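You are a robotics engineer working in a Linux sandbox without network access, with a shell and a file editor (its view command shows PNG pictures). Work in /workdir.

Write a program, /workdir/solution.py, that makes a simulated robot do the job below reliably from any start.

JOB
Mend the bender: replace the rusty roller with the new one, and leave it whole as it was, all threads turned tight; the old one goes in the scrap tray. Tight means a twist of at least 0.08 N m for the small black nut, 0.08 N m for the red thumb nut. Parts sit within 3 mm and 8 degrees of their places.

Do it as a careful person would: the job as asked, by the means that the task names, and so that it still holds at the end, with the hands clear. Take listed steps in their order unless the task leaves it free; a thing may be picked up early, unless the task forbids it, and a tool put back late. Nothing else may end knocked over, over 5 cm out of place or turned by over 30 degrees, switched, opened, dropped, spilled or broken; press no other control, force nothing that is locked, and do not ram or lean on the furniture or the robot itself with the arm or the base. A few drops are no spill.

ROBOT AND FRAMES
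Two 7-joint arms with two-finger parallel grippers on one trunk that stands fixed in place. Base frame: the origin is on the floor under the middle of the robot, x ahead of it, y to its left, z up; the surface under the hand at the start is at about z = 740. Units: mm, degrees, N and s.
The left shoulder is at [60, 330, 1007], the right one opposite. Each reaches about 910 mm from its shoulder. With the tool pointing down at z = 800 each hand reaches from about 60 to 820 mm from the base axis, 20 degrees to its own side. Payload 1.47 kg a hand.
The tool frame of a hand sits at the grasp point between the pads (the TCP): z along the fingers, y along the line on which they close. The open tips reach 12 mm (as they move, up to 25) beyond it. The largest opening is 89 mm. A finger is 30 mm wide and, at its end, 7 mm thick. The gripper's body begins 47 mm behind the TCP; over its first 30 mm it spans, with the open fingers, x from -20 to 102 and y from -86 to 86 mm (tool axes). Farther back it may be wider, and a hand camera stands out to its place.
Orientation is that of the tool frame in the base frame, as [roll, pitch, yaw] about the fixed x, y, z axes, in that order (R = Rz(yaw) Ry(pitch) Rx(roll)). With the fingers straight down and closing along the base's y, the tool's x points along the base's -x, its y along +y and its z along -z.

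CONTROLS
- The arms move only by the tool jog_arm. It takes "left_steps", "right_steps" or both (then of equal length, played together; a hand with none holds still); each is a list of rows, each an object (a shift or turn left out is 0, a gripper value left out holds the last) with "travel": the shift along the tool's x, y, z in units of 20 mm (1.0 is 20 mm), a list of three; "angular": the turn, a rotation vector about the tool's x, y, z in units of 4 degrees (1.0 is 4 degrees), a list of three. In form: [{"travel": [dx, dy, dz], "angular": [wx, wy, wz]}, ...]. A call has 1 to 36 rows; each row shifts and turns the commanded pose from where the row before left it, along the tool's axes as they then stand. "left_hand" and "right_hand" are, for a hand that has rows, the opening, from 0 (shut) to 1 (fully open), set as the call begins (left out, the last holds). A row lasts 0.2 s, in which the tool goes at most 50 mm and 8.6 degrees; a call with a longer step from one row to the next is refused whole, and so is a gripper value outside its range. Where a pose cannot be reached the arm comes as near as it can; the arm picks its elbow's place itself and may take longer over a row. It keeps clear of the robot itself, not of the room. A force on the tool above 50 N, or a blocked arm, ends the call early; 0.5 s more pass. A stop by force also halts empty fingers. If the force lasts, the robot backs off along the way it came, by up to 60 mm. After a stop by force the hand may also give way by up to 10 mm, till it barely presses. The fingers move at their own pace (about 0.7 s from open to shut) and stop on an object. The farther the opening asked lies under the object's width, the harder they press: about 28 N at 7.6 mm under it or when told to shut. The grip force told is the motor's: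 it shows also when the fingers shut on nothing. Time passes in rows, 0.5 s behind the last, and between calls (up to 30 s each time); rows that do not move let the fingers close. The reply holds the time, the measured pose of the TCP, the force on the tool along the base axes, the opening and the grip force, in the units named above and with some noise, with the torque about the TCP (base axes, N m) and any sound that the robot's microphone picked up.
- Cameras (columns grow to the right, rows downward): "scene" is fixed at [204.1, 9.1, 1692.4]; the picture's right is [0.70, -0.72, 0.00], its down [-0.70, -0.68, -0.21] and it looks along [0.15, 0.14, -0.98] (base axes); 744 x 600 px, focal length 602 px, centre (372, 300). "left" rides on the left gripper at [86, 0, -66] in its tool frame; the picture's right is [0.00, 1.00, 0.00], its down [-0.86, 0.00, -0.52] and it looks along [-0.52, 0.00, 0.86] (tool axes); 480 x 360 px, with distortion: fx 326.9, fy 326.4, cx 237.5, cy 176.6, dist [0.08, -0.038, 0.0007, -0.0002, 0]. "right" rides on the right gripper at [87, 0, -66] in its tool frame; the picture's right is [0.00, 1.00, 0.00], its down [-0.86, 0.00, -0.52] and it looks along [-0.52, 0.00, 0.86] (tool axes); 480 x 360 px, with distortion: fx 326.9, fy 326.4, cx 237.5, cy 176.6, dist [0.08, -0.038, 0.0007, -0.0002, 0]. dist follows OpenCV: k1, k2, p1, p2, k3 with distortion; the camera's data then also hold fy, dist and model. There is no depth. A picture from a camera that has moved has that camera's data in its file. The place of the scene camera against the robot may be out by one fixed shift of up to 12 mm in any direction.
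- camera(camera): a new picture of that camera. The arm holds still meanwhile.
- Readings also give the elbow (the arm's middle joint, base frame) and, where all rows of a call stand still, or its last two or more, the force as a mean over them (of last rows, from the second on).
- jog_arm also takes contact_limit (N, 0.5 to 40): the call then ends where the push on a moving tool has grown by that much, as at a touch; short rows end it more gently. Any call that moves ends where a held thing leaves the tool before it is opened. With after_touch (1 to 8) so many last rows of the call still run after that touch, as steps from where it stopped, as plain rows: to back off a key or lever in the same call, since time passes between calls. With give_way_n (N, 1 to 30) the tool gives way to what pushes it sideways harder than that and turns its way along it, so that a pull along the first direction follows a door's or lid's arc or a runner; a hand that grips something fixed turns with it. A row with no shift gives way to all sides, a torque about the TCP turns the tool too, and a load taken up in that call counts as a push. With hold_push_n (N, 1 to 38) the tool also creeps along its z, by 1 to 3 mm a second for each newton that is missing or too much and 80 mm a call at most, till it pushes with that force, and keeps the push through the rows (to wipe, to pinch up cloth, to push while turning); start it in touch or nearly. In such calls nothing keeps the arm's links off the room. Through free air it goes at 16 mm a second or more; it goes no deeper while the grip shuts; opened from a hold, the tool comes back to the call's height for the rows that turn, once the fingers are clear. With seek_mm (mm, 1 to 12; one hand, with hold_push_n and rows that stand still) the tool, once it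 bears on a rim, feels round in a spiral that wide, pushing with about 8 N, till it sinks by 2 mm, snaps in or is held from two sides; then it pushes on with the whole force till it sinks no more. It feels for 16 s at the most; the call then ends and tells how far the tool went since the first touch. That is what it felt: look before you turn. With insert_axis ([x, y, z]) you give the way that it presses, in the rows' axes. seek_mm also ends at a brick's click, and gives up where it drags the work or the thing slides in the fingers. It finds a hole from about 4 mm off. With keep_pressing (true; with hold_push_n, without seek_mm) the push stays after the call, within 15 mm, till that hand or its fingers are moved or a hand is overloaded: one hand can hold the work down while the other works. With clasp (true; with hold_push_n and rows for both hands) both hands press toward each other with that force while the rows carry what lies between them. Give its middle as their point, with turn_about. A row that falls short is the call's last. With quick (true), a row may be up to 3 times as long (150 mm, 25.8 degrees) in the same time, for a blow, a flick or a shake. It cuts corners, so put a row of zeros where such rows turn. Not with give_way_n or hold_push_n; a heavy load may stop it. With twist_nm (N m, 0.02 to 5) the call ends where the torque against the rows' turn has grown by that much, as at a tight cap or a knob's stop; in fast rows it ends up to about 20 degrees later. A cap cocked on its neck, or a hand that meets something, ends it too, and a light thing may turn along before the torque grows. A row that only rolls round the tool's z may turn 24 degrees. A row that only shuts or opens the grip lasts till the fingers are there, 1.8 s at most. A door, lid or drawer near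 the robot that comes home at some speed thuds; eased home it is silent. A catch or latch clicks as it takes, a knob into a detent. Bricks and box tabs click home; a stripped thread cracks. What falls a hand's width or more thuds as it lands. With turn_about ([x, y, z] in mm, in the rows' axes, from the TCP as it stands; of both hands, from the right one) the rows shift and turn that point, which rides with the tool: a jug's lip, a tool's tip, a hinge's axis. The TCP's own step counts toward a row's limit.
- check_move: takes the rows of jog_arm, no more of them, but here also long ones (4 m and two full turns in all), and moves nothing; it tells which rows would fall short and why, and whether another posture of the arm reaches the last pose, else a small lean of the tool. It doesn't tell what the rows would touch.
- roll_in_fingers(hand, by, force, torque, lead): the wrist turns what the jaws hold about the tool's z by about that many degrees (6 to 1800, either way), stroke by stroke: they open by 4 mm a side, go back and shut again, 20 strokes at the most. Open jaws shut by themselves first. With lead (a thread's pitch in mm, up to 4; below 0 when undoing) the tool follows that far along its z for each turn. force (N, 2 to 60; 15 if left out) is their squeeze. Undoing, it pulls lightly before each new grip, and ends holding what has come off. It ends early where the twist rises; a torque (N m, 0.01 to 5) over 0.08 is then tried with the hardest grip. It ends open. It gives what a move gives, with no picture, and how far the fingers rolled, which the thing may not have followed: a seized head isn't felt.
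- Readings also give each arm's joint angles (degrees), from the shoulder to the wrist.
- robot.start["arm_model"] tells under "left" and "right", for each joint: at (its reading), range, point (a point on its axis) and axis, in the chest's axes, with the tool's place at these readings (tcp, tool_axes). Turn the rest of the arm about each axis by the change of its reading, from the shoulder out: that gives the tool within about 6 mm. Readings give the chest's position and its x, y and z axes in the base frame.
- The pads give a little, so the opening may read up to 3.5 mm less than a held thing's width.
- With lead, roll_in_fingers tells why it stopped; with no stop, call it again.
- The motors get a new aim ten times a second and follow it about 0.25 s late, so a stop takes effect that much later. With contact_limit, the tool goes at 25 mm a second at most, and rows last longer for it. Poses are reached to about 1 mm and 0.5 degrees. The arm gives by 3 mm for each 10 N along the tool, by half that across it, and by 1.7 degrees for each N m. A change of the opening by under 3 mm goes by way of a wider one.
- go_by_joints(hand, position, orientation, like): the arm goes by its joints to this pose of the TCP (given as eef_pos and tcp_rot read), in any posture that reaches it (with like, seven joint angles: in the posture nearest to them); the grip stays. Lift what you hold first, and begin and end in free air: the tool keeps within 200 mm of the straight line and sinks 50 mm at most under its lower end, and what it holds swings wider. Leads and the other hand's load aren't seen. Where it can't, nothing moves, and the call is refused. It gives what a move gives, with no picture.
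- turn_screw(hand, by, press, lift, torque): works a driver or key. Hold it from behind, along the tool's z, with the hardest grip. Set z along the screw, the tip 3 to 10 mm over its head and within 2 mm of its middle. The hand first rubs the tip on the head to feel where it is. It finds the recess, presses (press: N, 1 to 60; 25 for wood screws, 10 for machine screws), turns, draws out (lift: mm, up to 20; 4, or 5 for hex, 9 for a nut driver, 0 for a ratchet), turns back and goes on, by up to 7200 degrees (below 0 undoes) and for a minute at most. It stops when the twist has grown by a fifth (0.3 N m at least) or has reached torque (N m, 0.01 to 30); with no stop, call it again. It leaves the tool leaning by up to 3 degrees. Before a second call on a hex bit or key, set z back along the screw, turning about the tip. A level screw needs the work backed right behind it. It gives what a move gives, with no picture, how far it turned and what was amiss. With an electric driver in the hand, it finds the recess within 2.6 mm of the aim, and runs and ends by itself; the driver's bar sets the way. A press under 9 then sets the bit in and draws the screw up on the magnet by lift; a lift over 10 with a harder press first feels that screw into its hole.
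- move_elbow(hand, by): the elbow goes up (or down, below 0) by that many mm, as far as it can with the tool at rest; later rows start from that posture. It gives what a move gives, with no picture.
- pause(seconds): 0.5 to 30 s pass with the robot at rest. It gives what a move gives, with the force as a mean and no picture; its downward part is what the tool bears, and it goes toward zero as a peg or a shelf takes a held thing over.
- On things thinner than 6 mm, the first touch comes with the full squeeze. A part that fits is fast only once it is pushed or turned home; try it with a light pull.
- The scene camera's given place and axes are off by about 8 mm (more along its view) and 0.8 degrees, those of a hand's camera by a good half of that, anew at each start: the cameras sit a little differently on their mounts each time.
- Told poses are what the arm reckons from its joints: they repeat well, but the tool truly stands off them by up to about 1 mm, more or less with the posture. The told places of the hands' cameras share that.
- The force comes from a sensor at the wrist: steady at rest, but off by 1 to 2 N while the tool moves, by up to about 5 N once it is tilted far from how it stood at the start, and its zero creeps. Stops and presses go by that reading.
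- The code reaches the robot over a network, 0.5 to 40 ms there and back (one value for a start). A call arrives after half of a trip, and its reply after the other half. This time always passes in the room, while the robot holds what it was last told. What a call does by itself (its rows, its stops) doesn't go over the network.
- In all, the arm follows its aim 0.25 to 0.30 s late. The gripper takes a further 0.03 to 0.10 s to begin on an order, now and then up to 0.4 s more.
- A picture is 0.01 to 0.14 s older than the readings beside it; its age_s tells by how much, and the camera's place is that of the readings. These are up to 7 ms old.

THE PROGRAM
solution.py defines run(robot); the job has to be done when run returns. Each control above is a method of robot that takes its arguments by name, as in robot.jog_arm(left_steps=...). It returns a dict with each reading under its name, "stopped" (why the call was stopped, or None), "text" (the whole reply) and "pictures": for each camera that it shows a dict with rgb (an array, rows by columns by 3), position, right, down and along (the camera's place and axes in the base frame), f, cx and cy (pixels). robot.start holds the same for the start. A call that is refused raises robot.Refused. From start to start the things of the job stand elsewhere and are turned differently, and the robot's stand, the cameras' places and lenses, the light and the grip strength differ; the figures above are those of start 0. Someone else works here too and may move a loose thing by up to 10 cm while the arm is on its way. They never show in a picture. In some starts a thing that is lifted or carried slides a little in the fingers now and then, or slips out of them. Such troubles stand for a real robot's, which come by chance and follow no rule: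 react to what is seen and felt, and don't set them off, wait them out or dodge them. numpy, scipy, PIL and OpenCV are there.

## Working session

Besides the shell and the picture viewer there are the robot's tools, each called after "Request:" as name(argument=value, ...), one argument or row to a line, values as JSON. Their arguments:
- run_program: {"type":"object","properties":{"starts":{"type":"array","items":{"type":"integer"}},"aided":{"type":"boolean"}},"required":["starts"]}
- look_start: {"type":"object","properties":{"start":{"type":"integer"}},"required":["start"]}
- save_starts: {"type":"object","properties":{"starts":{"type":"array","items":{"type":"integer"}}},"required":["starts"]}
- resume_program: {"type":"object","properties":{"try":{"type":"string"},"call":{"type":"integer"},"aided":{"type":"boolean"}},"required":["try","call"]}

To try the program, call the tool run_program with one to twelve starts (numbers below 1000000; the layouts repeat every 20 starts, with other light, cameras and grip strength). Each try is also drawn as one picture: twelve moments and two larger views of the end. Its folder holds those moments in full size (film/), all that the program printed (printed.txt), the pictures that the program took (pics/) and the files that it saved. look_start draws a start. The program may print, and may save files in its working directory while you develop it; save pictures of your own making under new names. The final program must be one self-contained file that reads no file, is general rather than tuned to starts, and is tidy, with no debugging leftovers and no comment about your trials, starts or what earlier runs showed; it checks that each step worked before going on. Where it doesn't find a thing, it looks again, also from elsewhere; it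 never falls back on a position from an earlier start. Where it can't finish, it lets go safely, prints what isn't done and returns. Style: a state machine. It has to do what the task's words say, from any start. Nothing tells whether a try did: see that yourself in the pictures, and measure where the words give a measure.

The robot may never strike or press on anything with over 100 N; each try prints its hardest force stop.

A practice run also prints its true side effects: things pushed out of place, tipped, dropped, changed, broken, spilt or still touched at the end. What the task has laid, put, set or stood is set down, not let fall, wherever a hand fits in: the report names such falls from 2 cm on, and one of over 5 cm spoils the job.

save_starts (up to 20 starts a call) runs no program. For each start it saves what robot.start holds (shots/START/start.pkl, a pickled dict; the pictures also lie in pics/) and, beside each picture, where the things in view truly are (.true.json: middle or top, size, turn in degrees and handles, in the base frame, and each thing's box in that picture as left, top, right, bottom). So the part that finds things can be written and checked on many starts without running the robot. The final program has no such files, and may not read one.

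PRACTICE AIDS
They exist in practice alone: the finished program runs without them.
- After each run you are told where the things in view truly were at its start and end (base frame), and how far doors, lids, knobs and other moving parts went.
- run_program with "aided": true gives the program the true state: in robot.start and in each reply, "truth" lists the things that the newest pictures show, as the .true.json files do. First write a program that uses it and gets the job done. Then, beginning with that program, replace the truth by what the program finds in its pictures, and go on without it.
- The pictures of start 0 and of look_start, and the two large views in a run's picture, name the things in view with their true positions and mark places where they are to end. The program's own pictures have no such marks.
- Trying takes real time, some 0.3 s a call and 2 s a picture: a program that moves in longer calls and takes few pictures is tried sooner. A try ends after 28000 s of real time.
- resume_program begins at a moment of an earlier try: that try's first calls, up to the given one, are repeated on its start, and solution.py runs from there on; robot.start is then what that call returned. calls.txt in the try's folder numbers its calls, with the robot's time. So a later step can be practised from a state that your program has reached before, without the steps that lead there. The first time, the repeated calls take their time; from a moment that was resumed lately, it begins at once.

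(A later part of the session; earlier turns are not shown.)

```bash
cd /workdir && cat src/g_job.py
```

```text
# ---------------------------------------------------------------- the job

SURE = 0.35             # least score of a thing in a close view
OVERVIEW = 510.0        # height of the camera over the table for a wide view
CRUISE = 46.0           # least height over the table at which the hand or its load goes sideways
OVER_POST = 92.0        # height over the table at which a part goes to and from the post
PLAY = 14.0             # how much wider than a part the fingers open
GRIP_LEANS = (0, 15, 30, -15, -28, 45, 75, 90, -90)
LEAN_RANGE = (-28, 50)  # how far the hand can lean close to the table
FINE_TURNS = range(-12, 13, 4)
GUIDE_NUT_WIDTH = 15.5
GUIDE_TWIST, NUT_TWIST = 0.11, 0.2
PECKS = [np.zeros(3)] + [radius * heading(angle) for radius, step in [(0.9, 60), (1.8, 45)]
                         for angle in range(0, 360, step)]
MOST_SETBACKS, MOST_VAIN_SEARCHES, MOST_STEPS = 20, 3, 150


class Job:
    """The state machine. Each state is a method that returns the next state."""

    def __init__(self, robot):
        self.robot = robot
        self.left, self.hand = Hand(robot, 'left'), Hand(robot, 'right')
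        self.bench = Bench()
        self.mount, self.wood = np.eye(4), None
        self.overview = []
        self.part = None                    # the thing that the next state works on
        self.held, self.grasp = None, None  # the part in the fingers, and its pose in the tool's axes
        self.good_grasp = False
        self.misses = []                    # the grips that have failed since the last good one
        self.nut_level = None               # height of the shut fingers on the tight thumb nut
        self.guides_tight = self.nut_tight = False
        self.setbacks = self.vain_searches = 0

    def run(self):
        state = self.park_left_arm
        for _ in range(MOST_STEPS):
            try:
                state = state()
            except (Setback, self.robot.Refused) as setback:
                print(f'{state.__name__}: {setback}')
                self.setbacks += 1
                state = self.recover if self.setbacks < MOST_SETBACKS else self.give_up
            if state is None:
                return
        self.give_up()

    # ------------------------------------------------------------ looking

    def look(self):
        picture = self.robot.camera(camera='right')['pictures']['right']
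        if self.wood is None:
            self.wood = wood_hue(picture['rgb'])
        if self.held:
            self.held.pose = self.hand.pose @ self.grasp
        view = View(picture, self.hand.pose, self.hand.opening, self.mount, self.wood)
        self.bench.notice_moves(view)
        return view

    def look_from(self, pose):
        self.travel(pose)
        return self.look()

    def look_down_at(self, x, y, height=OVERVIEW):
        point = np.array([x, y, self.bench.level])
        return self.look_from(self.choose(camera_aimed_at(point, height, yaw, CAMERA_DOWN)
                                          for yaw in (-180, self.hand.bearing(point) - 180, -90)))

    def look_at_post(self):
        """A view from where the hand is. It also tells anew where the bender stands against the arm."""
        view, bender = self.look(), self.bench.bender
        pose, share = fit([view], bender.blocks, bender.pose, [1.5, 1.5, 0, 0, 0, 0.3], self.bench.bodies(bender))
        if share > SURE:
            self.bench.move_bender(pose)
        return view

    def seen_on_post(self, view, part, heights, turns=FINE_TURNS):
        """The pose and score of a part on the post, near one of these heights and turns from its last pose."""
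        bench, others = self.bench, self.bench.bodies(part)
        options = [bench.on_post(part, yaw_of(part.pose) + angle, height)
                   for angle in (turns if part.period else [0]) for height in heights]
        pose = max(options, key=lambda option: best_shift(
            view, *outline_in(view, part.blocks, option, others)[1:], 1)[1])
        sag = 4 * (part is bench.crank)
        pose, share = fit([view], part.blocks, pose, [0.4, 0.4, 1, 0, sag, 3 * bool(part.period)], others)
        return pose, share * min(1.0, colour_share(view, part.colour, part, pose, others) / 0.6)

    def sees_on_post(self, view, part):
        """Whether a part shows on the post about where it was; its pose is brought up to date."""
        bench = self.bench
        pose, score = self.seen_on_post(view, part, [part.pose[2, 3] - bench.level])
        if score > SURE:
            height = pose[2, 3] - bench.level
            part.pose = bench.on_post(part, yaw_of(pose), height if height > part.seat + 2 else part.seat)
            if part is bench.crank and bench.is_low(part):
                bench.stack[0].pose = bench.on_post(bench.stack[0], yaw_of(pose))
        return score > SURE

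    def seen_in_hand(self, view):
        """The pose in the tool's axes of the held part, and its score."""
        part = self.held
        pose, _ = slide_onto_edges(view, part.blocks, view.hand @ self.grasp, 5)
        pose, share = fit([view], part.blocks, pose, [2, 2, 0, 0, 0, 0], reaches=(2.5, 1.5, 1.5))
        return np.linalg.inv(view.hand) @ pose, share

    def sees(self, view, thing):
        """Whether a loose thing shows about where it was; its pose is brought up to date."""
        pose, score = settle(view, thing, thing.pose, 12, FINE_TURNS if thing.period else [0], self.bench.bodies(thing))
        if score > SURE:
            thing.pose = pose
        return score > SURE

    # ------------------------------------------------------------ getting about

    def skin(self, opening=None):
        skin = hand_skin(self.hand.opening if opening is None else opening)
        return np.vstack([skin, carry(self.grasp, self.held.skin)]) if self.held else skin

    def unwind(self):
        """Go up over everything on the table, and from there to an easy posture."""
        hand, level = self.hand, self.bench.level
        hand.rise_to(level + LEAFLET_HEIGHT + 70, shift=20)
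        if hand.pose[2, 3] < level + 200:
            hand.move(pose_of(hand.pose_with(EASY_POSTURE)[:3, 3], hand.aim[:3, :3]), shift=5, contact_limit=5)
        if hand.pose[2, 3] < level + 200:
            raise Setback('the hand does not get clear of the table')
        hand.take_posture(EASY_POSTURE)

    def choose(self, poses, opening=None, margin=8.0, but=()):
        """The first of some poses of the hand that is in reach and clear, or else the clearest."""
        if self.hand.is_wound_up and not self.held:
            self.unwind()
        skin, tight = self.skin(opening), []
        for pose in filter(self.hand.wrist_allows, poses):
            clearance = self.bench.clearance(carry(pose, skin), self.held, *but)
            if clearance < margin:
                tight.append((clearance, pose))
            elif self.hand.reaches(pose):
                return pose
        for clearance, pose in sorted(tight, key=lambda option: -option[0]):
            if clearance > -6 and self.hand.reaches(pose):
                return pose
        raise Setback('no clear pose of the hand is in reach')

    def travel(self, goal, opening=None):
        """Go up, across and down to a pose, as low as the things on the way allow."""
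        hand, bench = self.hand, self.bench
        start, end = hand.stance, hand.stance_for(goal)
        skin = self.skin(max(hand.opening, opening or 0))
        depth = max(stance[2] - carry(pose_at(stance), skin)[:, 2].min() for stance in (start, end))

        def ways():
            for height in np.arange(CRUISE, 400, 8):
                first, last = (np.r_[stance[:2], max(stance[2], bench.level + depth + height), stance[3:]]
                               for stance in (start, end))
                yield [first, last]
                yield [first, np.r_[first[:3], last[3:]], last]
                yield [first, np.r_[last[:3], first[3:]], last]

        def is_open(way):
            poses = [pose for a, b in zip(way, way[1:]) for pose in between(a, b, 10, 8)]
            is_clear = bench.clearance(np.array([carry(pose, skin) for pose in poses]), self.held) > 10
            return is_clear and all(hand.reaches(pose_at(corner), spare=0) for corner in way[1:-1])

        near = gap(start, end) < 6 and np.abs(start - end)[3:].max() < 10
        way = [] if near else next(filter(is_open, ways()), None)
        if way is None:
            raise Setback('no clear way')
        shift = 20 if self.held else 40
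        for stance in way:
            if np.abs(stance - hand.stance).max() > 1 and np.abs(stance - end).max() > 1:
                hand.go(stance, shift=shift)
        hand.go(end, shift=shift, rest=2, opening=opening)
        if self.held and not hand.holds(self.held):
            raise Setback(f'the {self.held.name} has left the fingers')

    def grips_of(self, part):
        """The ways to take a part where it is, the best first."""
        bench, pose, leans = self.bench, part.pose, GRIP_LEANS
        if tilt_of(pose) > 150:
            pose, leans = pose @ part.flip, LEAN_RANGE[:1]
        uphill = math.degrees(math.atan2(pose[2, 1], pose[2, 0]))
        if tilt_of(pose) > TOPPLED:
            spins = [uphill, uphill + 180]
        elif part is bench.crank:
            spins = [0, 180]
        else:
            first = uphill if tilt_of(pose) > ASKEW else bench.crank_yaw - yaw_of(pose)
            spins = np.arange(0, 360, part.period) if part.period else first + np.arange(0, 360, 30)
            spins = sorted(spins, key=lambda spin: abs(wrap(yaw_of(pose) + spin - bench.crank_yaw)))
        skin = hand_skin(part.width + PLAY)
        grips = [grip_of(part, pose, spin, lean) for lean in leans for spin in spins]
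        grips = [grip for grip in grips if tilt_of(grip) > 140 and carry(grip, skin)[:, 2].min() > bench.level]
        fresh = [grip for grip in grips if all(unlikeness(grip, miss) > 12 for miss in self.misses)]
        return fresh or grips

    def close_on(self, part, grip):
        """Go down round a part, shut the fingers, and learn how it sits in them."""
        hand, opening = self.hand, self.hand.opening
        hand.move(grip, shift=4, contact_limit=5)
        if np.linalg.norm((hand.pose - grip)[:3, 3]) < 2.5:
            hand.grip(0)
        if not hand.holds(part):
            hand.grip(opening)
            self.misses.append(grip)
            self.bench.lose(part)
            raise Setback(f'the fingers did not get round the {part.name}')
        self.misses.clear()
        self.held, self.grasp, self.good_grasp = part, np.linalg.inv(hand.pose) @ part.pose, False
        if not (part is self.bench.crank and part.toppled):
            self.measure_grasp()

    def measure_grasp(self):
        """The pads have centred the part and turned it square to them; the camera tells the rest."""
        grasp = self.grasp
        across = np.array([0, math.copysign(1, grasp[1, 1]) if self.held is self.bench.crank else 1, 0])
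        up = grasp[:3, 2] * [1, 0, 1] / math.hypot(grasp[0, 2], grasp[2, 2])
        self.grasp = pose_of(grasp[:3, 3] * [1, 0, 1], np.c_[np.cross(across, up), across, up])
        grasp, share = self.seen_in_hand(self.look())
        self.good_grasp = share > SURE and up[2] < -0.995
        if self.good_grasp:
            self.grasp = grasp

    def resting(self, axes, point):
        """The pose of the hand, with these axes, at which the held part rests on a point."""
        grip = pose_of([0, 0, 0], axes)
        middle = carry(grip @ self.grasp, self.held.middle)
        return shifted(grip, point - [*middle[:2], carry(grip, self.skin())[:, 2].min()])

    def depth_on_post(self):
        """How far the held part is below the height at which it goes to and from the post."""
        return self.bench.level + OVER_POST - carry(self.hand.pose @ self.grasp, self.held.skin)[:, 2].min()

    def let_go(self, place):
        part, hand = self.held, self.hand
        part.place, part.pose = place, hand.pose @ self.grasp
        self.held = None
        hand.grip(part.width + PLAY)
        part.toppled = False

    def touch_down(self, grip):
        """Lower the held part till it bears on something. Returns by how much that was above the grip."""
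        hand = self.hand
        hand.move(raised(grip, -5), shift=1.6, contact_limit=2.5)
        if not hand.holds(self.held):
            raise Setback(f'the {self.held.name} has left the fingers')
        return hand.pose[2, 3] - grip[2, 3]

    def leave(self, place):
        """Let go of a part that has touched down, and look at it from above."""
        part, hand = self.held, self.hand
        self.let_go(place)
        if tilt_of(part.pose) < TOPPLED:
            part.pose = self.bench.landing(part, part.pose)
        hand.go(raised(hand.aim, 40), shift=15, rest=2)
        part.place = place if not part.is_askew and self.sees(self.look(), part) else 'lost'

    def twist(self, angle, torque):
        """Turn a gripped nut clockwise, by that angle at most. Returns whether it stood against the torque."""
        hand = self.hand
        stopped = hand.move(hand.stance - [0, 0, 0, angle, 0, 0], angle=angle / 30,
                            twist_nm=torque - min(hand.read('moment')[2], 0))
        pads_slip = not stopped and hand.read('moment')[2] > torque / 2
        return 'torque' in stopped or pads_slip

    # ------------------------------------------------------------ states: getting ready

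    def park_left_arm(self):
        left = self.left
        if left.read('elbow')[2] < left.shoulder[2] + 235:
            left.use('move_elbow', by=300)
        joints = left.read('joint angles')
        left.take_posture(np.array([joints[0], 0, 12 - joints[0], 70, 0, 35, joints[6]]))
        return self.find_bender

    def find_bender(self):
        bench, bender = self.bench, self.bench.bender
        self.hand.go(raised(self.hand.aim, bench.level + 400 - self.hand.aim[2, 3]), opening=FULL_OPENING)
        for x, y in [(440, 0), (440, 200), (600, 0), (440, -200), (600, 200), (600, -200)]:
            found = sightings(self.look_down_at(x, y), bender, bench.level, np.array([x, y]), 350)
            if found and found[0][1] > 0.3:
                bender.place, bender.pose = 'table', found[0][0]
                bench.stack = [bench.rusty, bench.crank, bench.spacer, bench.nut]
                bench.crank_yaw = yaw_of(bender.pose) - 90
                for part in bench.stack:
                    part.place, part.pose = 'post', bench.on_post(part, bench.crank_yaw)
                return self.survey
        raise Setback('the bender is not to be seen')

    def survey(self):
        x, y = self.bench.post[:2]
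        self.overview = [self.look_down_at(x + ahead, y + aside) for ahead, aside in [(20, 180), (130, 0), (20, -150)]]
        self.bench.chart(self.overview)
        return self.measure_bender

    def measure_bender(self):
        """Place the bender exactly, and with it the table's level and the camera on its mount."""
< truncated lines 300-419 >
..._post(part, yaw_of(part.pose), PLATE_TOP)) if part is bench.crank else None

    def search_table(self, thing):
        tried = []
        for views in self.searching_views(thing):
            found = [sighting for view in views for sighting in self.bench.sightings(view, thing)]
            for pose, score in sorted(found, key=lambda sighting: -sighting[1])[:4]:
                if score > 0.15 and all(gap(pose[:3, 3], place) > 12 for place in tried):
                    tried.append(pose[:3, 3])
                    pose = self.confirm(thing, pose)
                    if pose is not None:
                        return pose
        return None

    def searching_views(self, thing):
        x, y = self.bench.post[:2]
        yield self.overview if thing.pose is None else [self.look_down_at(*thing.pose[:2, 3], 300)]
        for ahead, aside in [(0, 0), (0, -200), (0, 200), (170, -120), (170, 120), (-80, -100), (-80, 100)]:
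            yield [self.look_down_at(x + ahead, y + aside, 420)]

    def close_views(self, point, distance):
        """Views of a point from two sides, as far as the arm gets there."""
        outward = self.hand.bearing(point) - 180
        lean = np.interp(gap(point, self.hand.shoulder), [480, 750], [0, 35])
        for side in [(outward - 20, lean), (outward, lean + 10)], [(outward + 70, 0), (outward + 45, lean)]:
            try:
                yield self.look_from(self.choose(camera_aimed_at(point, distance + more, *way)
                                                 for more in (0, 50, 120) for way in side))
            except Setback as setback:
                print(f'no close view from one side: {setback}')

    def confirm(self, thing, near):
        """The pose of a thing, upright or not, if close views show it near the given one."""
        bench, others = self.bench, self.bench.bodies(thing)
        views = list(self.close_views(carry(near, thing.middle), 260 if thing is bench.tray else 190))
        found = [settle(view, thing, near, 12, FINE_TURNS if thing.period else [0], others) for view in views]
        poses = [pose for pose, score in found if score > SURE]
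        if poses and (thing is bench.tray or len(poses) == len(views) and gap(poses[0][:3, 3], poses[-1][:3, 3]) < 2.5):
            return poses[0]
        if len(views) < 2 or thing is bench.tray:
            return None
        pose, score = tumbled(views, thing, near, others)
        middle = carry(pose, thing.middle)
        if score < SURE + 0.03 or bench.clearance(middle[None], thing, bench.bender) < 0:
            return None
        level = bench.level_at(middle)
        height = level if abs(pose[2, 3] - level) < 4 else pose[2, 3]
        return pose if tilt_of(pose) > ASKEW else upright(*pose[:2, 3], height, yaw_of(pose))

    # ------------------------------------------------------------ states: handling the parts

    def take(self):
        part, bench, hand = self.part, self.bench, self.hand
        on_post = part in bench.stack
        neighbours = bench.stack if on_post else [part]
        for _ in range(4):
            grip = self.choose(self.grips_of(part), part.width + PLAY, 4, but=neighbours)
            room = bench.clearance(carry(grip, hand_skin(part.width + PLAY)), *neighbours)
            opening = part.width + np.clip(PLAY + 2 * (room - 2), 5, PLAY)
            self.travel(raised(grip, max(30, CRUISE - part.hold.over)), opening)
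            if on_post and not part.is_askew:
                self.sees_on_post(self.look_at_post(), part)
            elif not self.sees(self.look(), part) and not part.is_askew:
                bench.lose(part)
                return self.decide
            grip = min(self.grips_of(part), key=lambda option: unlikeness(option, grip))
            if gap(grip[:3, 3], hand.aim[:3, 3]) < 3 and np.abs(grip - hand.aim)[:3, :3].max() < 0.1:
                break
        hand.go(raised(grip, hand.aim[2, 3] - grip[2, 3] - 5))
        self.close_on(part, grip)
        return self.lift

    def lift(self):
        part, bench, hand = self.held, self.bench, self.hand
        rise = self.depth_on_post() if part in bench.stack else 12
        bench.lose(part)
        part.place = 'hand'
        hand.go(raised(hand.aim, max(rise, 1)), shift=5, contact_limit=15)
        return self.decide

    def unscrew(self):
        self.nut_tight = False
        self.grip_nut(-90)
        for _ in range(6):
            if 'come off' in self.roll_nut(-1080):
                self.held, self.good_grasp = self.bench.nut, False
                return self.lift
        raise Setback('the thumb nut does not come off')

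    def grip_nut(self, yaw):
        nut = self.bench.nut
        self.travel(raised(grip_of(nut, upright(*nut.pose[:3, 3], yaw)), 30), nut.width + PLAY)
        self.look_at_post()
        grip = grip_of(nut, upright(*nut.pose[:3, 3], yaw))
        self.hand.go(raised(grip, 22))
        self.close_on(nut, grip)
        self.held = None

    def roll_nut(self, angle, **options):
        """Roll the thumb nut along its thread. Returns why that stopped; if it did not, the hand keeps up with it."""
        bench, hand, nut = self.bench, self.hand, self.bench.nut
        stopped = hand.use('roll_in_fingers', by=angle, lead=math.copysign(PITCH, angle), **options)
        if not stopped:
            height = nut.pose[2, 3] - bench.level - hand.reply['fingers rolled'] / 360 * PITCH
            nut.pose = bench.on_post(nut, 0, np.clip(height, nut.seat, THREAD_START))
            hand.go(raised(hand.aim, grip_of(nut, nut.pose)[2, 3] - hand.aim[2, 3]), shift=2)
        return stopped

    def put_aside(self):
        """Set the held part down on bare wood; where it meets something too early, try another place."""
        part, bench, hand = self.held, self.bench, self.hand
        standing = replace(part, toppled=False)
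        spare, too_high = hand_skin(standing.width + PLAY + 16), None

        def is_roomy(pose):
            points = np.vstack([carry(grip_of(standing, pose), spare), carry(pose, part.skin)])
            return bench.clearance(points, part) > 10

        def grip_at(pose):
            *_, yaw, _, lean = hand.stance_for(pose @ np.linalg.inv(self.grasp))
            axes = hand_axes(yaw, np.clip(lean, *LEAN_RANGE))
            return self.resting(axes, np.r_[carry(pose, part.middle)[:2], bench.level])

        for _ in range(6):
            places = itertools.islice(filter(is_roomy, bench.free_places(standing, hand.shoulder)), 120)
            grip = self.choose(map(grip_at, places), part.width + PLAY)
            if bench.shows_bare(self.look_from(raised(grip, 30)), bench.landing(part, grip @ self.grasp), part):
                early = self.touch_down(grip)
                if early < 8 or too_high is not None and abs(early - too_high) < 3:
                    self.leave('loose')
                    return self.decide
                too_high = early
            bench.strike_out(carry(grip @ self.grasp, part.skin))
        raise Setback(f'there is no free place for the {part.name}')

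    def scrap(self):
        bench, hand, tray = self.bench, self.hand, self.bench.tray
        for _ in range(4):
            floor = tray.pose[:3, 3] + [0, 0, TRAY_FLOOR]
            grip = self.choose((self.resting(hand_axes(hand.bearing(floor) - 180 + side, lean), floor)
                                for lean in (0, 12, 22, 32, 42) for side in (0, 25, -25, 50, -50)), but=[tray])
            view = self.look_from(raised(grip, 60))
            if not self.sees(view, tray):
                found = sightings(view, tray, bench.level, floor, 140, bench.bodies(tray))
                if not found or found[0][1] < SURE:
                    tray.place = 'lost'
                    return self.decide
                tray.pose = found[0][0]
            tray.place = 'loose'
            if gap(tray.pose[:3, 3], floor) < 12:
                break
        hand.go(raised(grip, 22), shift=4, contact_limit=4)
        if self.touch_down(grip) > 12:
            raise Setback('the rusty roller does not get down in the tray')
        self.leave('tray')
        return self.decide

    def tighten_guides(self):
        bench, hand = self.bench, self.hand
        for guide in GUIDES:
            nut = carry(bench.bender.pose, [*guide, GUIDE_NUT_FOOT + 1.5 + tip_reach(GUIDE_NUT_WIDTH)])
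            radial = math.degrees(math.atan2(*(nut - bench.post)[1::-1]))
            yaw = min((radial, radial - 180), key=lambda angle: abs(wrap(angle + 90)))
            start = pose_of(nut, hand_axes(yaw + 12))
            self.travel(raised(start, 25), GUIDE_NUT_WIDTH + 10)
            for _ in range(40):
                hand.go(start, shift=4, contact_limit=6)
                hand.grip(0)
                if abs(hand.opening - GUIDE_NUT_WIDTH) > 3:
                    hand.grip(GUIDE_NUT_WIDTH + 10)
                    raise Setback('the fingers did not close on a small black nut')
                tight = self.twist(24, GUIDE_TWIST)
                hand.grip(GUIDE_NUT_WIDTH + 10)
                if tight:
                    break
            else:
                raise Setback('a small black nut does not get tight')
        self.guides_tight = True
        return self.decide

    def put_on(self):
        part, bench, hand = self.held, self.bench, self.hand
        seat = THREAD_START if part is bench.nut else part.seat

        def grip_at(height, peck=np.zeros(3), twist=0.0):
            return shifted(bench.on_post(part, bench.crank_yaw + twist, height), peck) @ np.linalg.inv(self.grasp)

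        if not hand.wrist_allows(grip_at(seat)):
            self.good_grasp = False
            return self.decide
        self.travel(grip_at(OVER_POST))
        grasp, share = self.seen_in_hand(self.look_at_post())
        if share < SURE or np.linalg.norm((grasp - self.grasp)[:3, 3]) > 1.4:
            self.good_grasp = False
            raise Setback(f'the {part.name} has slid in the fingers')
        self.grasp = grasp
        twists = itertools.cycle([0, 3, -3] if part is bench.crank else [0])
        height, home = POST_TOP, grip_at(seat)[2, 3]
        for peck, twist in zip(PECKS, twists):
            hand.go(grip_at(height + 2.5, peck, twist), shift=2)
            for limit in (7, 11):
                hand.move(raised(hand.aim, home - 1.5 - hand.aim[2, 3]), shift=1.5, give_way_n=1, contact_limit=limit)
                if not hand.holds(part):
                    raise Setback(f'the {part.name} has left the fingers')
                if hand.pose[2, 3] < home + 1.5:
                    return self.start_thread if part is bench.nut else self.leave_on_post
            height = seat + hand.pose[2, 3] - home
        raise Setback(f'the {part.name} does not go on the post')

    def leave_on_post(self):
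        part, bench, hand = self.held, self.bench, self.hand
        self.let_go('post')
        part.pose = bench.on_post(part, yaw_of(part.pose))
        bench.stack.append(part)
        hand.go(raised(hand.aim, 40), shift=15, rest=2)
        if not self.sees_on_post(self.look_at_post(), part):
            bench.lose(part)
        return self.decide

    def start_thread(self):
        """Turn the thumb nut under a light push till it no longer lifts off."""
        bench, hand, nut = self.bench, self.hand, self.bench.nut
        first = hand.stance
        for _ in range(4):
            here = hand.stance
            last = hand.bearing(here) + WRIST_MIDDLE - WRIST_RANGE + 10
            hand.move(np.r_[here[:3], last, 0, 0], hold_push_n=4)
            here = hand.stance
            if hand.move(here + [0, 0, 3.5, 0, 0, 0], shift=0.5, contact_limit=4):
                self.let_go('post')
                nut.pose = bench.on_post(nut, 0, THREAD_START - 0.5)
                bench.stack.append(nut)
                return self.screw_on
            if here[2] < first[2] - 3.5:
                self.grasp = self.grasp @ nut.flip
                raise Setback('the thumb nut slides over its thread, so it is face down')
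            hand.move(here, shift=0.7, contact_limit=4)
            hand.grip(nut.width + PLAY)
            hand.go(here + [0, 0, 0, 240, 0, 0])
            hand.grip(0)
        raise Setback('the thumb nut does not take to its thread')

    def screw_on(self):
        bench, hand, nut = self.bench, self.hand, self.bench.nut
        self.grip_nut(-40)
        if not any('torque' in self.roll_nut(1800, torque=NUT_TWIST) for _ in range(4)):
            print('the thumb nut turns without getting tight')
            return self.unscrew
        hand.go(raised(hand.aim, 25), shift=15)
        rise = self.feel_nut() - self.nut_level
        nut.pose = bench.on_post(nut, 0, nut.seat + max(rise, 0))
        if rise > 1.8:
            print('the thumb nut binds before it is home')
            return self.unscrew
        self.grip_nut(-60)
        self.nut_tight = self.twist(15, NUT_TWIST)
        hand.grip(nut.width + PLAY)
        hand.go(raised(hand.aim, 30), shift=15)
        return self.decide

    # ------------------------------------------------------------ states: the end

    def inspect(self):
        """Look at the finished bender and into the tray."""
        bench = self.bench
        for yaw in (-20, -160, -90):
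            self.travel(camera_aimed_at(bench.post + [0, -20, 50], 200, yaw), FULL_OPENING)
            view = self.look_at_post()
            if all(self.sees_on_post(view, part) for part in (bench.crank, bench.nut)) and self.stack_is_right():
                break
        else:
            raise Setback('the bender does not look as it did')
        if self.confirm(bench.rusty, bench.landing(bench.rusty, bench.rusty.pose)) is None:
            bench.rusty.place = bench.tray.place = 'lost'
            return self.decide
        return self.withdraw

    def withdraw(self):
        self.travel(self.choose(camera_aimed_at(self.bench.post, 400, yaw, 15) for yaw in (-90, -140)), FULL_OPENING)
        print('The bender is mended and the rusty roller is in the scrap tray.')

    def give_up(self):
        """Set down what is held, get clear, and tell what is left to do."""
        bench, hand = self.bench, self.hand
        if self.held:
            with contextlib.suppress(Setback, self.robot.Refused):
                self.put_aside()
        if self.held:
            hand.move(raised(hand.aim, bench.level + 20 - hand.aim[2, 3]), shift=2, contact_limit=3)
        hand.grip(hand.opening + PLAY)
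        hand.rise_to(bench.level + 250, shift=5, contact_limit=10)
        left = [f'the {part.name} is not on the post' for part in bench.goal if part not in bench.stack]
        left += ['the rusty roller is not in the tray'] * (bench.rusty.place != 'tray')
        left += ['the small black nuts are not checked'] * (not self.guides_tight)
        left += ['the thumb nut is not tight'] * (not self.nut_tight)
        print('Not done:', '; '.join(left or ['the result is not checked']))


def run(robot):
    Job(robot).run()
```

```bash
cd /workdir && sed -n 296,422p src/g_job.py
```

```text
        return self.measure_bender

    def measure_bender(self):
        """Place the bender exactly, and with it the table's level and the camera on its mount."""
        bench, bender, hand = self.bench, self.bench.bender, self.hand
        views = []
        for x, y, distance, yaw in [(0, 30, 200, -235), (-15, -20, 250, -170), (0, 20, 200, -10),
                                    (20, 0, 270, -70), (0, -10, 180, -90)]:
            pose = camera_aimed_at(bench.post + [x, y, 45], distance, yaw)
            views.append(self.look_from(self.choose(raised(pose, rise) for rise in (0, 30, 60))))
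        blocks = bender.blocks + [block.lifted(bench.nut.seat) for block in bench.nut.blocks]
        others = bench.bodies(bender, bench.nut)
        pose, share = calibrated(views, blocks, bender.pose, others)
        if share < 0.45:
            raise Setback('the views of the bender do not agree')
        bench.move_bender(pose)
        self.nut_level = self.feel_nut()
        bench.level = self.nut_level - tip_reach(0) - bench.nut.seat - bench.nut.height
        pose, _ = fit(views, blocks, raised(pose, bench.level - pose[2, 3]), [3, 3, 0, 0, 0, 1], others,
                      (3, 2, 1.5), calibrate=True)
        bench.move_bender(pose)
        self.mount = views[0].mount
        for view in self.overview:
            view.mount = self.mount
        bench.chart(self.overview)
        pose, score = self.seen_on_post(views[-2], bench.crank, [bench.crank.seat])
        if score > SURE:
            bench.crank.pose, bench.crank_yaw = pose, yaw_of(pose)
        hand.grip(FULL_OPENING)
        return self.decide

    def feel_nut(self):
        """The height of the hand when its shut fingers rest on the thumb nut."""
        bench, hand = self.bench, self.hand
        top = bench.post + [0, 0, bench.nut.seat + bench.nut.height + tip_reach(0)]
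        touch = pose_of(top, hand_axes(-90))
        self.travel(raised(touch, 16), opening=0)
        if not hand.move(raised(touch, -8), shift=1.2, contact_limit=2):
            raise Setback('the thumb nut is not to be felt')
        level = hand.pose[2, 3]
        hand.go(raised(touch, 20))
        return level

    # ------------------------------------------------------------ states: what next

    def wanted(self):
        """The part that is to go on the post next, if it is time for one."""
        bench = self.bench
        ready = self.guides_tight and bench.rusty.place == 'tray' and self.stack_is_right()
        return bench.goal[len(bench.stack)] if ready and len(bench.stack) < len(bench.goal) else None

    def stack_is_right(self):
        stack = self.bench.stack
        return stack == self.bench.goal[:len(stack)] and all(map(self.bench.is_home, stack))

    def decide(self):
        bench = self.bench
        if self.held is bench.rusty and not self.held.toppled and bench.tray.place != 'lost':
            return self.scrap
        if self.held:
            return self.put_on if self.held is self.wanted() and self.good_grasp else self.put_aside
        self.hand.use('move_elbow', by=200)
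        self.part = next((thing for thing in bench.things if thing.place == 'lost'), None)
        if self.part:
            return self.search
        self.part = next(filter(bench.lies_on_bender, bench.things), None)
        if self.part:
            return self.take
        if not self.stack_is_right():
            self.part = bench.stack[-1]
            return self.unscrew if self.part is bench.nut else self.take
        if bench.rusty.place != 'tray':
            self.part = bench.rusty
            return self.take
        if not self.guides_tight:
            return self.tighten_guides
        self.part = self.wanted()
        if self.part:
            return self.take
        return self.inspect if self.nut_tight else self.screw_on

    def recover(self):
        """After a setback: find out what the fingers hold, and get clear of the work."""
        hand, bench = self.hand, self.bench
        if self.nut_level is None:
            return self.park_left_arm
        if self.held and hand.holds(self.held):
            if self.depth_on_post() > 3:
                self.good_grasp = False
                if hand.move(raised(hand.aim, self.depth_on_post()), shift=4, contact_limit=10):
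                    self.let_go('lost')
        elif self.held:
            self.let_go('lost')
        if not self.held:
            hand.rise_to(bench.level + 120, shift=4, contact_limit=10)
        if hand.is_wound_up or not self.held:
            self.unwind()
        return self.decide

    def search(self):
        thing, bench = self.part, self.bench
        self.hand.rise_to(bench.level + 150)
        self.hand.grip(FULL_OPENING)
        searches = [self.search_table]
        if thing.seat and thing.pose is not None:
            searches.insert(gap(thing.pose[:3, 3], bench.post) > 40, self.search_post)
        for search in searches:
            pose = search(thing)
            if pose is not None:
                bench.note(thing, pose)
                return self.decide
        self.vain_searches += 1
        if self.vain_searches == MOST_VAIN_SEARCHES:
            return self.give_up
        raise Setback(f'the {thing.name} is not to be seen')

    def search_post(self, part):
        bench = self.bench
        self.travel(self.choose(camera_aimed_at(bench.post + [0, -10, 60], 190, yaw) for yaw in (-30, -90)))
        turns = range(-45, 45, 6) if part.period == 90 else range(-90, 90, 4)
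        pose, score = self.seen_on_post(self.look_at_post(), part, np.arange(part.seat, THREAD_START + 2, 2.5), turns)
        if score > SURE + 0.1:
            return bench.on_post(part, yaw_of(pose), pose[2, 3] - bench.level)
        return self.confirm(part, bench.on_post(part, yaw_of(part.pose), PLATE_TOP)) if part is bench.crank else None

    def search_table(self, thing):
        tried = []
```

```bash
cd /workdir && cat src/a_head.py src/b_shapes.py src/f_bench.py
```

```text
"""Mend the fret wire bender: swap the rusty roller for the new one and build it up again.

The right arm does the work and its hand camera does the looking; the left arm is parked.
Lengths are in mm, angles in degrees, poses are 4 x 4 matrices in the base frame.
"""
import contextlib
import itertools
import math
from dataclasses import dataclass, replace

import cv2
import numpy as np
from scipy import ndimage
from scipy.spatial.transform import Rotation


# ---------------------------------------------------------------- geometry

def turn(axis, angle):
    return Rotation.from_euler(axis, angle, degrees=True).as_matrix()


def pose_of(place, rotation=np.eye(3)):
    pose = np.eye(4)
    pose[:3, :3], pose[:3, 3] = rotation, place
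    return pose


def upright(x, y, z, yaw=0.0):
    return pose_of([x, y, z], turn('z', yaw))


def carry(pose, points):
    return np.asarray(points, float) @ pose[:3, :3].T + pose[:3, 3]


def nudged(pose, step):
    """The pose shifted by step[:3] and turned by step[3:], both in its own axes."""
    return pose @ pose_of(step[:3], Rotation.from_rotvec(step[3:], degrees=True).as_matrix())


def shifted(pose, shift):
    return pose_of(pose[:3, 3] + shift, pose[:3, :3])


def raised(pose, rise):
    return shifted(pose, [0, 0, rise])


def yaw_of(pose):
    return math.degrees(math.atan2(pose[1, 0], pose[0, 0]))


def tilt_of(pose):
    return math.degrees(math.acos(np.clip(pose[2, 2], -1, 1)))


def wrap(angle, period=360.0):
    return (angle + period / 2) % period - period / 2


def heading(angle):
    return np.array([math.cos(math.radians(angle)), math.sin(math.radians(angle)), 0.0])


def hand_axes(yaw, lean=0.0):
    """Fingers down; at yaw 0 the camera is on the robot's side, and lean tips them towards it."""
    return turn('z', yaw) @ np.diag([-1.0, 1.0, -1.0]) @ turn('y', lean)


def unlikeness(a, b):
    """How far two poses are apart, a degree counting about as much as a millimetre."""
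    return np.abs(a - b)[:3].max(0) @ [30, 30, 30, 1]


def gap(a, b):
    """Level distance between two points."""
    return math.hypot(a[0] - b[0], a[1] - b[1])


# ---------------------------------------------------------------- shapes

ASKEW = 9.0             # least tilt of a part that does not count as upright
TOPPLED = 60.0          # least tilt from which it does not fall back on its foot


class Block:
    """An upright prism with rounded corners, open at the top if it has a wall.

    A hole only adds its rims to a shape's edges.
    """

    def __init__(self, half_x, half_y, corner, low, high, x=0.0, y=0.0, hole=False, wall=0.0):
        self.core = np.array([half_x - corner, half_y - corner])
        self.middle, self.corner = np.array([x, y], float), corner
        self.low, self.high, self.hole, self.wall = low, high, hole, wall
        spacing = float(np.clip((half_x + half_y) / 12, 1.0, 4.0))
        count = max(2, round(math.pi / 2 * corner / spacing))
        points, normals = [], []
        for side, sign in enumerate([(1, 1), (-1, 1), (-1, -1), (1, -1)]):
            outward, along = heading(90 * side)[:2], heading(90 * side + 90)[:2]
            half = self.core[(side + 1) % 2]
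            for at in np.linspace(-half, half, round(2 * half / spacing) + 2)[1:-1]:
                points.append(outward * (self.core[side % 2] + corner) + along * at)
                normals.append(outward)
            for angle in 90 * (side + (np.arange(count) + 0.5) / count):
                points.append(self.core * sign + corner * heading(angle)[:2])
                normals.append(heading(angle)[:2])
        self.outline, self.normals = np.array(points) + self.middle, np.array(normals)
        self.levels = np.linspace(low, high, max(1, round((high - low) / spacing)) + 2)[1:-1]

    def beside(self, points):
        """Signed distance of points from the block's outline, as seen from above."""
        q = np.abs(points[..., :2] - self.middle) - self.core
        return np.linalg.norm(np.maximum(q, 0), axis=-1) + np.minimum(q.max(-1), 0) - self.corner

    def distance(self, points):
        """Signed distance of points from the block's skin."""
        side, below = self.beside(points), self.low - points[..., 2]
        solid = np.maximum(side, np.maximum(below, points[..., 2] - self.high))
        return np.maximum(solid, np.minimum(-side, -below) - self.wall) if self.wall else solid

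    def lifted(self, rise):
        halves = self.core + self.corner
        return Block(*halves, self.corner, self.low + rise, self.high + rise, *self.middle, self.hole)

    def edges(self, eye):
        """Points on the rims and on the two contour lines seen from eye, with their tangents."""
        tangents = np.c_[-self.normals[:, 1], self.normals[:, 0], np.zeros(len(self.normals))]
        points = [np.c_[self.outline, np.full(len(self.outline), z)] for z in {self.low, self.high}]
        ways = [tangents] * len(points)
        facing = ((eye[:2] - self.outline) * self.normals).sum(1)
        for i in np.flatnonzero(facing * np.roll(facing, -1) < 0) if not self.hole else []:
            j = (i + 1) % len(facing)
            share = facing[i] / (facing[i] - facing[j])
            at = self.outline[i] * (1 - share) + self.outline[j] * share
            points.append(np.c_[np.tile(at, (len(self.levels), 1)), self.levels])
            ways.append(np.tile([0.0, 0.0, 1.0], (len(self.levels), 1)))
        return np.vstack(points), np.vstack(ways)


def disc(radius, low, high, x=0.0, y=0.0, hole=False):
    return Block(radius, radius, radius, low, high, x, y, hole)


@dataclass
class Hold:
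    """Where the fingertips go on a part, along its x and over its foot, and its width there."""
    along: float
    over: float
    width: float


@dataclass(eq=False)
class Thing:
    """A thing of the job. Its own axes have their origin in its foot, on the axis of its hole."""
    name: str
    colour: str
    blocks: list
    period: float = 0.0        # it looks the same after a turn by this much; 0 if it is round
    holds: tuple = ()          # how it is held; the last one serves when it has toppled
    seat: float = 0.0          # height of its foot over the table when it is home on the post
    side_tilt: float = 90.0    # its tilt when it lies on its side
    place: str = 'lost'        # post, hand, loose, tray or lost
    pose: np.ndarray = None
    toppled: bool = False

    @property
    def hold(self):
        return self.holds[-1 if self.toppled else 0]

    @property
    def width(self):
        return self.hold.width

    @property
    def body(self):
        return self.blocks, self.pose

    @property
    def is_askew(self):
        return tilt_of(self.pose) > ASKEW

    @property
    def height(self):
        return max(block.high for block in self.blocks)

    @property
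    def flip(self):
        """The half turn, in its own axes, that puts its top where its foot was."""
        return pose_of([0, 0, self.height], turn('x', 180))

    @property
    def skin(self):
        """Points on its rims, in its own axes."""
        return np.vstack([np.c_[block.outline[::3], np.full(len(block.outline[::3]), z)]
                          for block in self.blocks if not block.hole for z in (block.low, block.high)])

    @property
    def middle(self):
        """The middle of its lowest block, in its own axes."""
        return np.r_[self.blocks[0].middle, self.blocks[0].high / 2]


PLATE_TOP = 20.0
POST_TOP = 79.0
THREAD_START, PITCH = 73.2, 1.0
TRAY_FLOOR = 4.0
GUIDES = [(22.95, -32.95), (22.95, 32.95)]
GUIDE_NUT_FOOT, GUIDE_NUT_TOP = 34.5, 43.3


def make_bender():
    blocks = [Block(52.6, 83.5, 3, 0, PLATE_TOP, 3.5)]
    for x, y in GUIDES:
        blocks += [disc(15.7, 20.3, 33.9, x, y), disc(7.6, GUIDE_NUT_FOOT, GUIDE_NUT_TOP, x, y),
                   disc(2.2, 42.8, 42.8, x, y, hole=True)]
    blocks += [disc(3.9, PLATE_TOP, 66), disc(2.7, 66, POST_TOP)]
    return Thing('bender', 'green', blocks, period=360)


def make_tray():
    return Thing('scrap tray', 'yellow', [Block(55, 55, 8, 0, 28, wall=3.5)], period=90)


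def make_roller(name, colour):
    blocks = [disc(19.55, 0, 13.8), disc(11.85, 13.8, 26.2), Block(6.9, 6.9, 0.3, 26.2, 35.6),
              disc(4.15, 0, 35.6, hole=True)]
    holds = Hold(0, 28.0, 14.0), Hold(0, -8.0, 39.1)
    return Thing(name, colour, blocks, period=90, holds=holds, seat=20.0, side_tilt=120)


def make_crank():
    blocks = [Block(48.3, 12.7, 12.6, 0, 10, 34.7), disc(8.8, 10, 38, 69.7),
              Block(7.45, 7.45, 0.3, 0, 10, hole=True)]
    holds = Hold(20, 2.0, 25.8), Hold(69.7, 16.0, 17.6)
    return Thing('crank', 'pale', blocks, period=360, holds=holds, seat=46.3, side_tilt=98)


def make_spacer():
    blocks = [disc(10.7, 0.4, 9.6), disc(4.25, 0.4, 9.6, hole=True)]
    return Thing('white spacer', 'pale', blocks, holds=(Hold(0, 2.5, 21.5),), seat=56.7)


def make_nut():
    blocks = [disc(13.4, 0, 12.8), disc(3.2, 0, 12.8, hole=True)]
    return Thing('red thumb nut', 'red', blocks, holds=(Hold(0, 2.5, 27.3),), seat=67.1)



# ---------------------------------------------------------------- the bench

TABLE_LEVEL = 740.0
LEAFLET_RISE = 2.76
LEAFLET_HEIGHT = 265.0


class Bench:
    """What is known of the table and of the things on it."""

    def __init__(self):
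        self.level = TABLE_LEVEL
        self.bender, self.tray = make_bender(), make_tray()
        self.rusty, self.new = make_roller('rusty roller', 'rust'), make_roller('new roller', 'pale')
        self.crank, self.spacer, self.nut = make_crank(), make_spacer(), make_nut()
        self.things = [self.bender, self.tray, self.rusty, self.new, self.crank, self.spacer, self.nut]
        self.goal = [self.new, self.crank, self.spacer, self.nut]
        self.stack = []
        self.crank_yaw = 0.0
        self.ground = Ground((500, 0), 640, 4.0)
        self.bare = np.zeros(self.ground.points.shape[:2], bool)
        self.to_leaflet = np.full(self.bare.shape, 1e3)

    @property
    def post(self):
        return self.bender.pose[:3, 3]

    def on_post(self, part, yaw, height=None):
        return upright(*self.post[:2], self.level + (part.seat if height is None else height), yaw)

    def is_low(self, part):
        return part.pose[2, 3] - self.level - part.seat < 3.5 or part is self.nut

    def is_home(self, part):
        in_line = not part.period or abs(wrap(yaw_of(part.pose) - self.crank_yaw, part.period)) < 6
        return in_line and self.is_low(part) and not part.is_askew

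    def note(self, thing, pose):
        """Enter a lost thing where it was found. The thumb nut looks alike from both sides, so it keeps its face."""
        if gap(pose[:3, 3], self.post) < 8:
            thing.place = 'post'
            self.stack.append(thing)
        else:
            thing.place = 'tray' if all(self.is_over(self.tray, at) for at in carry(pose, thing.skin)) else 'loose'
            if thing is self.nut and pose[:3, 2] @ thing.pose[:3, 2] < 0:
                pose = pose @ thing.flip
        thing.pose, thing.toppled = pose, tilt_of(pose) > TOPPLED

    def lies_on_bender(self, thing):
        return thing.place == 'loose' and self.is_over(self.bender, carry(thing.pose, thing.middle))

    def lose(self, part):
        part.place = 'lost'
        self.stack = [other for other in self.stack if other is not part]

    def is_over(self, thing, point):
        return thing.place != 'lost' and thing.blocks[0].beside(carry(np.linalg.inv(thing.pose), point)) < 0

    def level_at(self, point):
        """The height of what a loose part rests on there."""
        if self.is_over(self.bender, point):
            return self.level + PLATE_TOP
        return self.level + TRAY_FLOOR if self.is_over(self.tray, point) else self.level

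    def landing(self, part, pose):
        """Where a part comes to stand that is let go at a pose."""
        middle = carry(pose, part.middle)
        return upright(*middle[:2], self.level_at(middle), yaw_of(pose)) @ pose_of(-part.middle * [1, 1, 0])

    def move_bender(self, pose):
        for part in self.stack:
            part.pose = shifted(part.pose, pose[:3, 3] - self.post)
        self.bender.pose = pose

    def bodies(self, *but):
        return [thing.body for thing in self.things if thing.place != 'lost' and thing not in but]

    def notice_moves(self, view):
        """A loose thing is lost when bare wood shows in its place."""
        for thing in self.things:
            if thing.place == 'loose' and colour_share(view, 'bare', thing, thing.pose, self.bodies(thing)) > 0.7:
                thing.place = 'lost'

    def sightings(self, view, thing):
        """Poses, with their scores, at which a thing seems to stand on the table, in the tray or on the plate."""
        areas = [(self.level, view.camera[:3, 3], 330), (self.level + PLATE_TOP, self.post, 100)]
        for level, near, within in areas[:1] if thing is self.tray else areas:
            for pose, score in sightings(view, thing, level, near, within, self.bodies()):
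                middle = carry(pose, thing.middle)
                rise = self.level_at(middle) - level
                if abs(rise) < 6 and self.clearance(middle[None], self.tray) > 3:
                    yield raised(pose, rise), score

    def chart(self, views):
        """Note where the views show bare wood, and where the leaflet stands."""
        bare, pale = (np.max([self.ground.lay(view, self.level, view.masks[colour]) for view in views], 0) > 0.5
                      for colour in ('bare', 'pale'))
        self.bare = ndimage.binary_opening(ndimage.binary_closing(bare))
        behind = self.ground.points[..., 0] > self.post[0] + 70
        leaflet = self.ground.large_patches(ndimage.binary_closing(pale & behind & ~self.bare, iterations=2), 200)
        self.to_leaflet = np.where(leaflet, -np.cumsum(leaflet, 0) * self.ground.cell,
                                   self.ground.distance_to(leaflet))

    def clearance(self, points, *but):
        """How near points come to the leaflet and to the known things."""
        height = points[..., 2] - self.level
        nearest = np.maximum(self.ground.at(self.to_leaflet, points) + height / LEAFLET_RISE,
                             height - LEAFLET_HEIGHT).min()
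        for blocks, pose in self.bodies(*but):
            local = carry(np.linalg.inv(pose), points)
            nearest = min(nearest, *(block.distance(local).min() for block in blocks if not block.hole))
        return nearest

    def shows_bare(self, view, pose, part):
        """Whether a view shows nothing but wood where a part is to stand."""
        points = self.ground.points.reshape(-1, 2)
        points = np.c_[points, np.full(len(points), self.level)]
        points = points[np.linalg.norm(points - pose[:3, 3], axis=1) < 120]
        points = points[part.blocks[0].beside(carry(np.linalg.inv(pose), points)) < 12]
        pixels = view.project(points)
        keep = view.shows(pixels) & ~hidden(points, view.camera[:3, 3], self.bodies())
        return keep.sum() < 10 or view.sample(view.masks['bare'], pixels[keep][None]).mean() > 0.6

    def strike_out(self, points):
        for point in points:
            self.bare &= np.linalg.norm(self.ground.points - point[:2], axis=2) > 15

    def free_places(self, part, shoulder):
        """Poses on bare wood where a part can wait: near the bender, well in reach and far from the edge first."""
        room = self.ground.distance_to(~self.bare)
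        inland = self.ground.distance_to(~self.ground.large_patches(self.bare, 300))
        away = np.linalg.norm(self.ground.points - self.post[:2], axis=2)
        stretch = np.linalg.norm(self.ground.points - shoulder[:2], axis=2)
        cost = away - np.minimum(room, 60) + 1.5 * np.maximum(120 - inland, 0) + np.maximum(stretch - 620, 0)
        cost[(room < 36) | (away > 300)] = np.inf
        cells = sorted(zip(*np.nonzero(np.isfinite(cost[::3, ::3]))), key=lambda cell: cost[::3, ::3][cell])
        for cell in cells:
            for yaw in self.crank_yaw + np.array([0, 45, -45, 90]):
                pose = upright(*self.ground.points[::3, ::3][cell], self.level, yaw) @ upright(-part.hold.along, 0, 0)
                if self.ground.at(room, carry(pose, part.skin)).min() > 15:
                    yield pose
```

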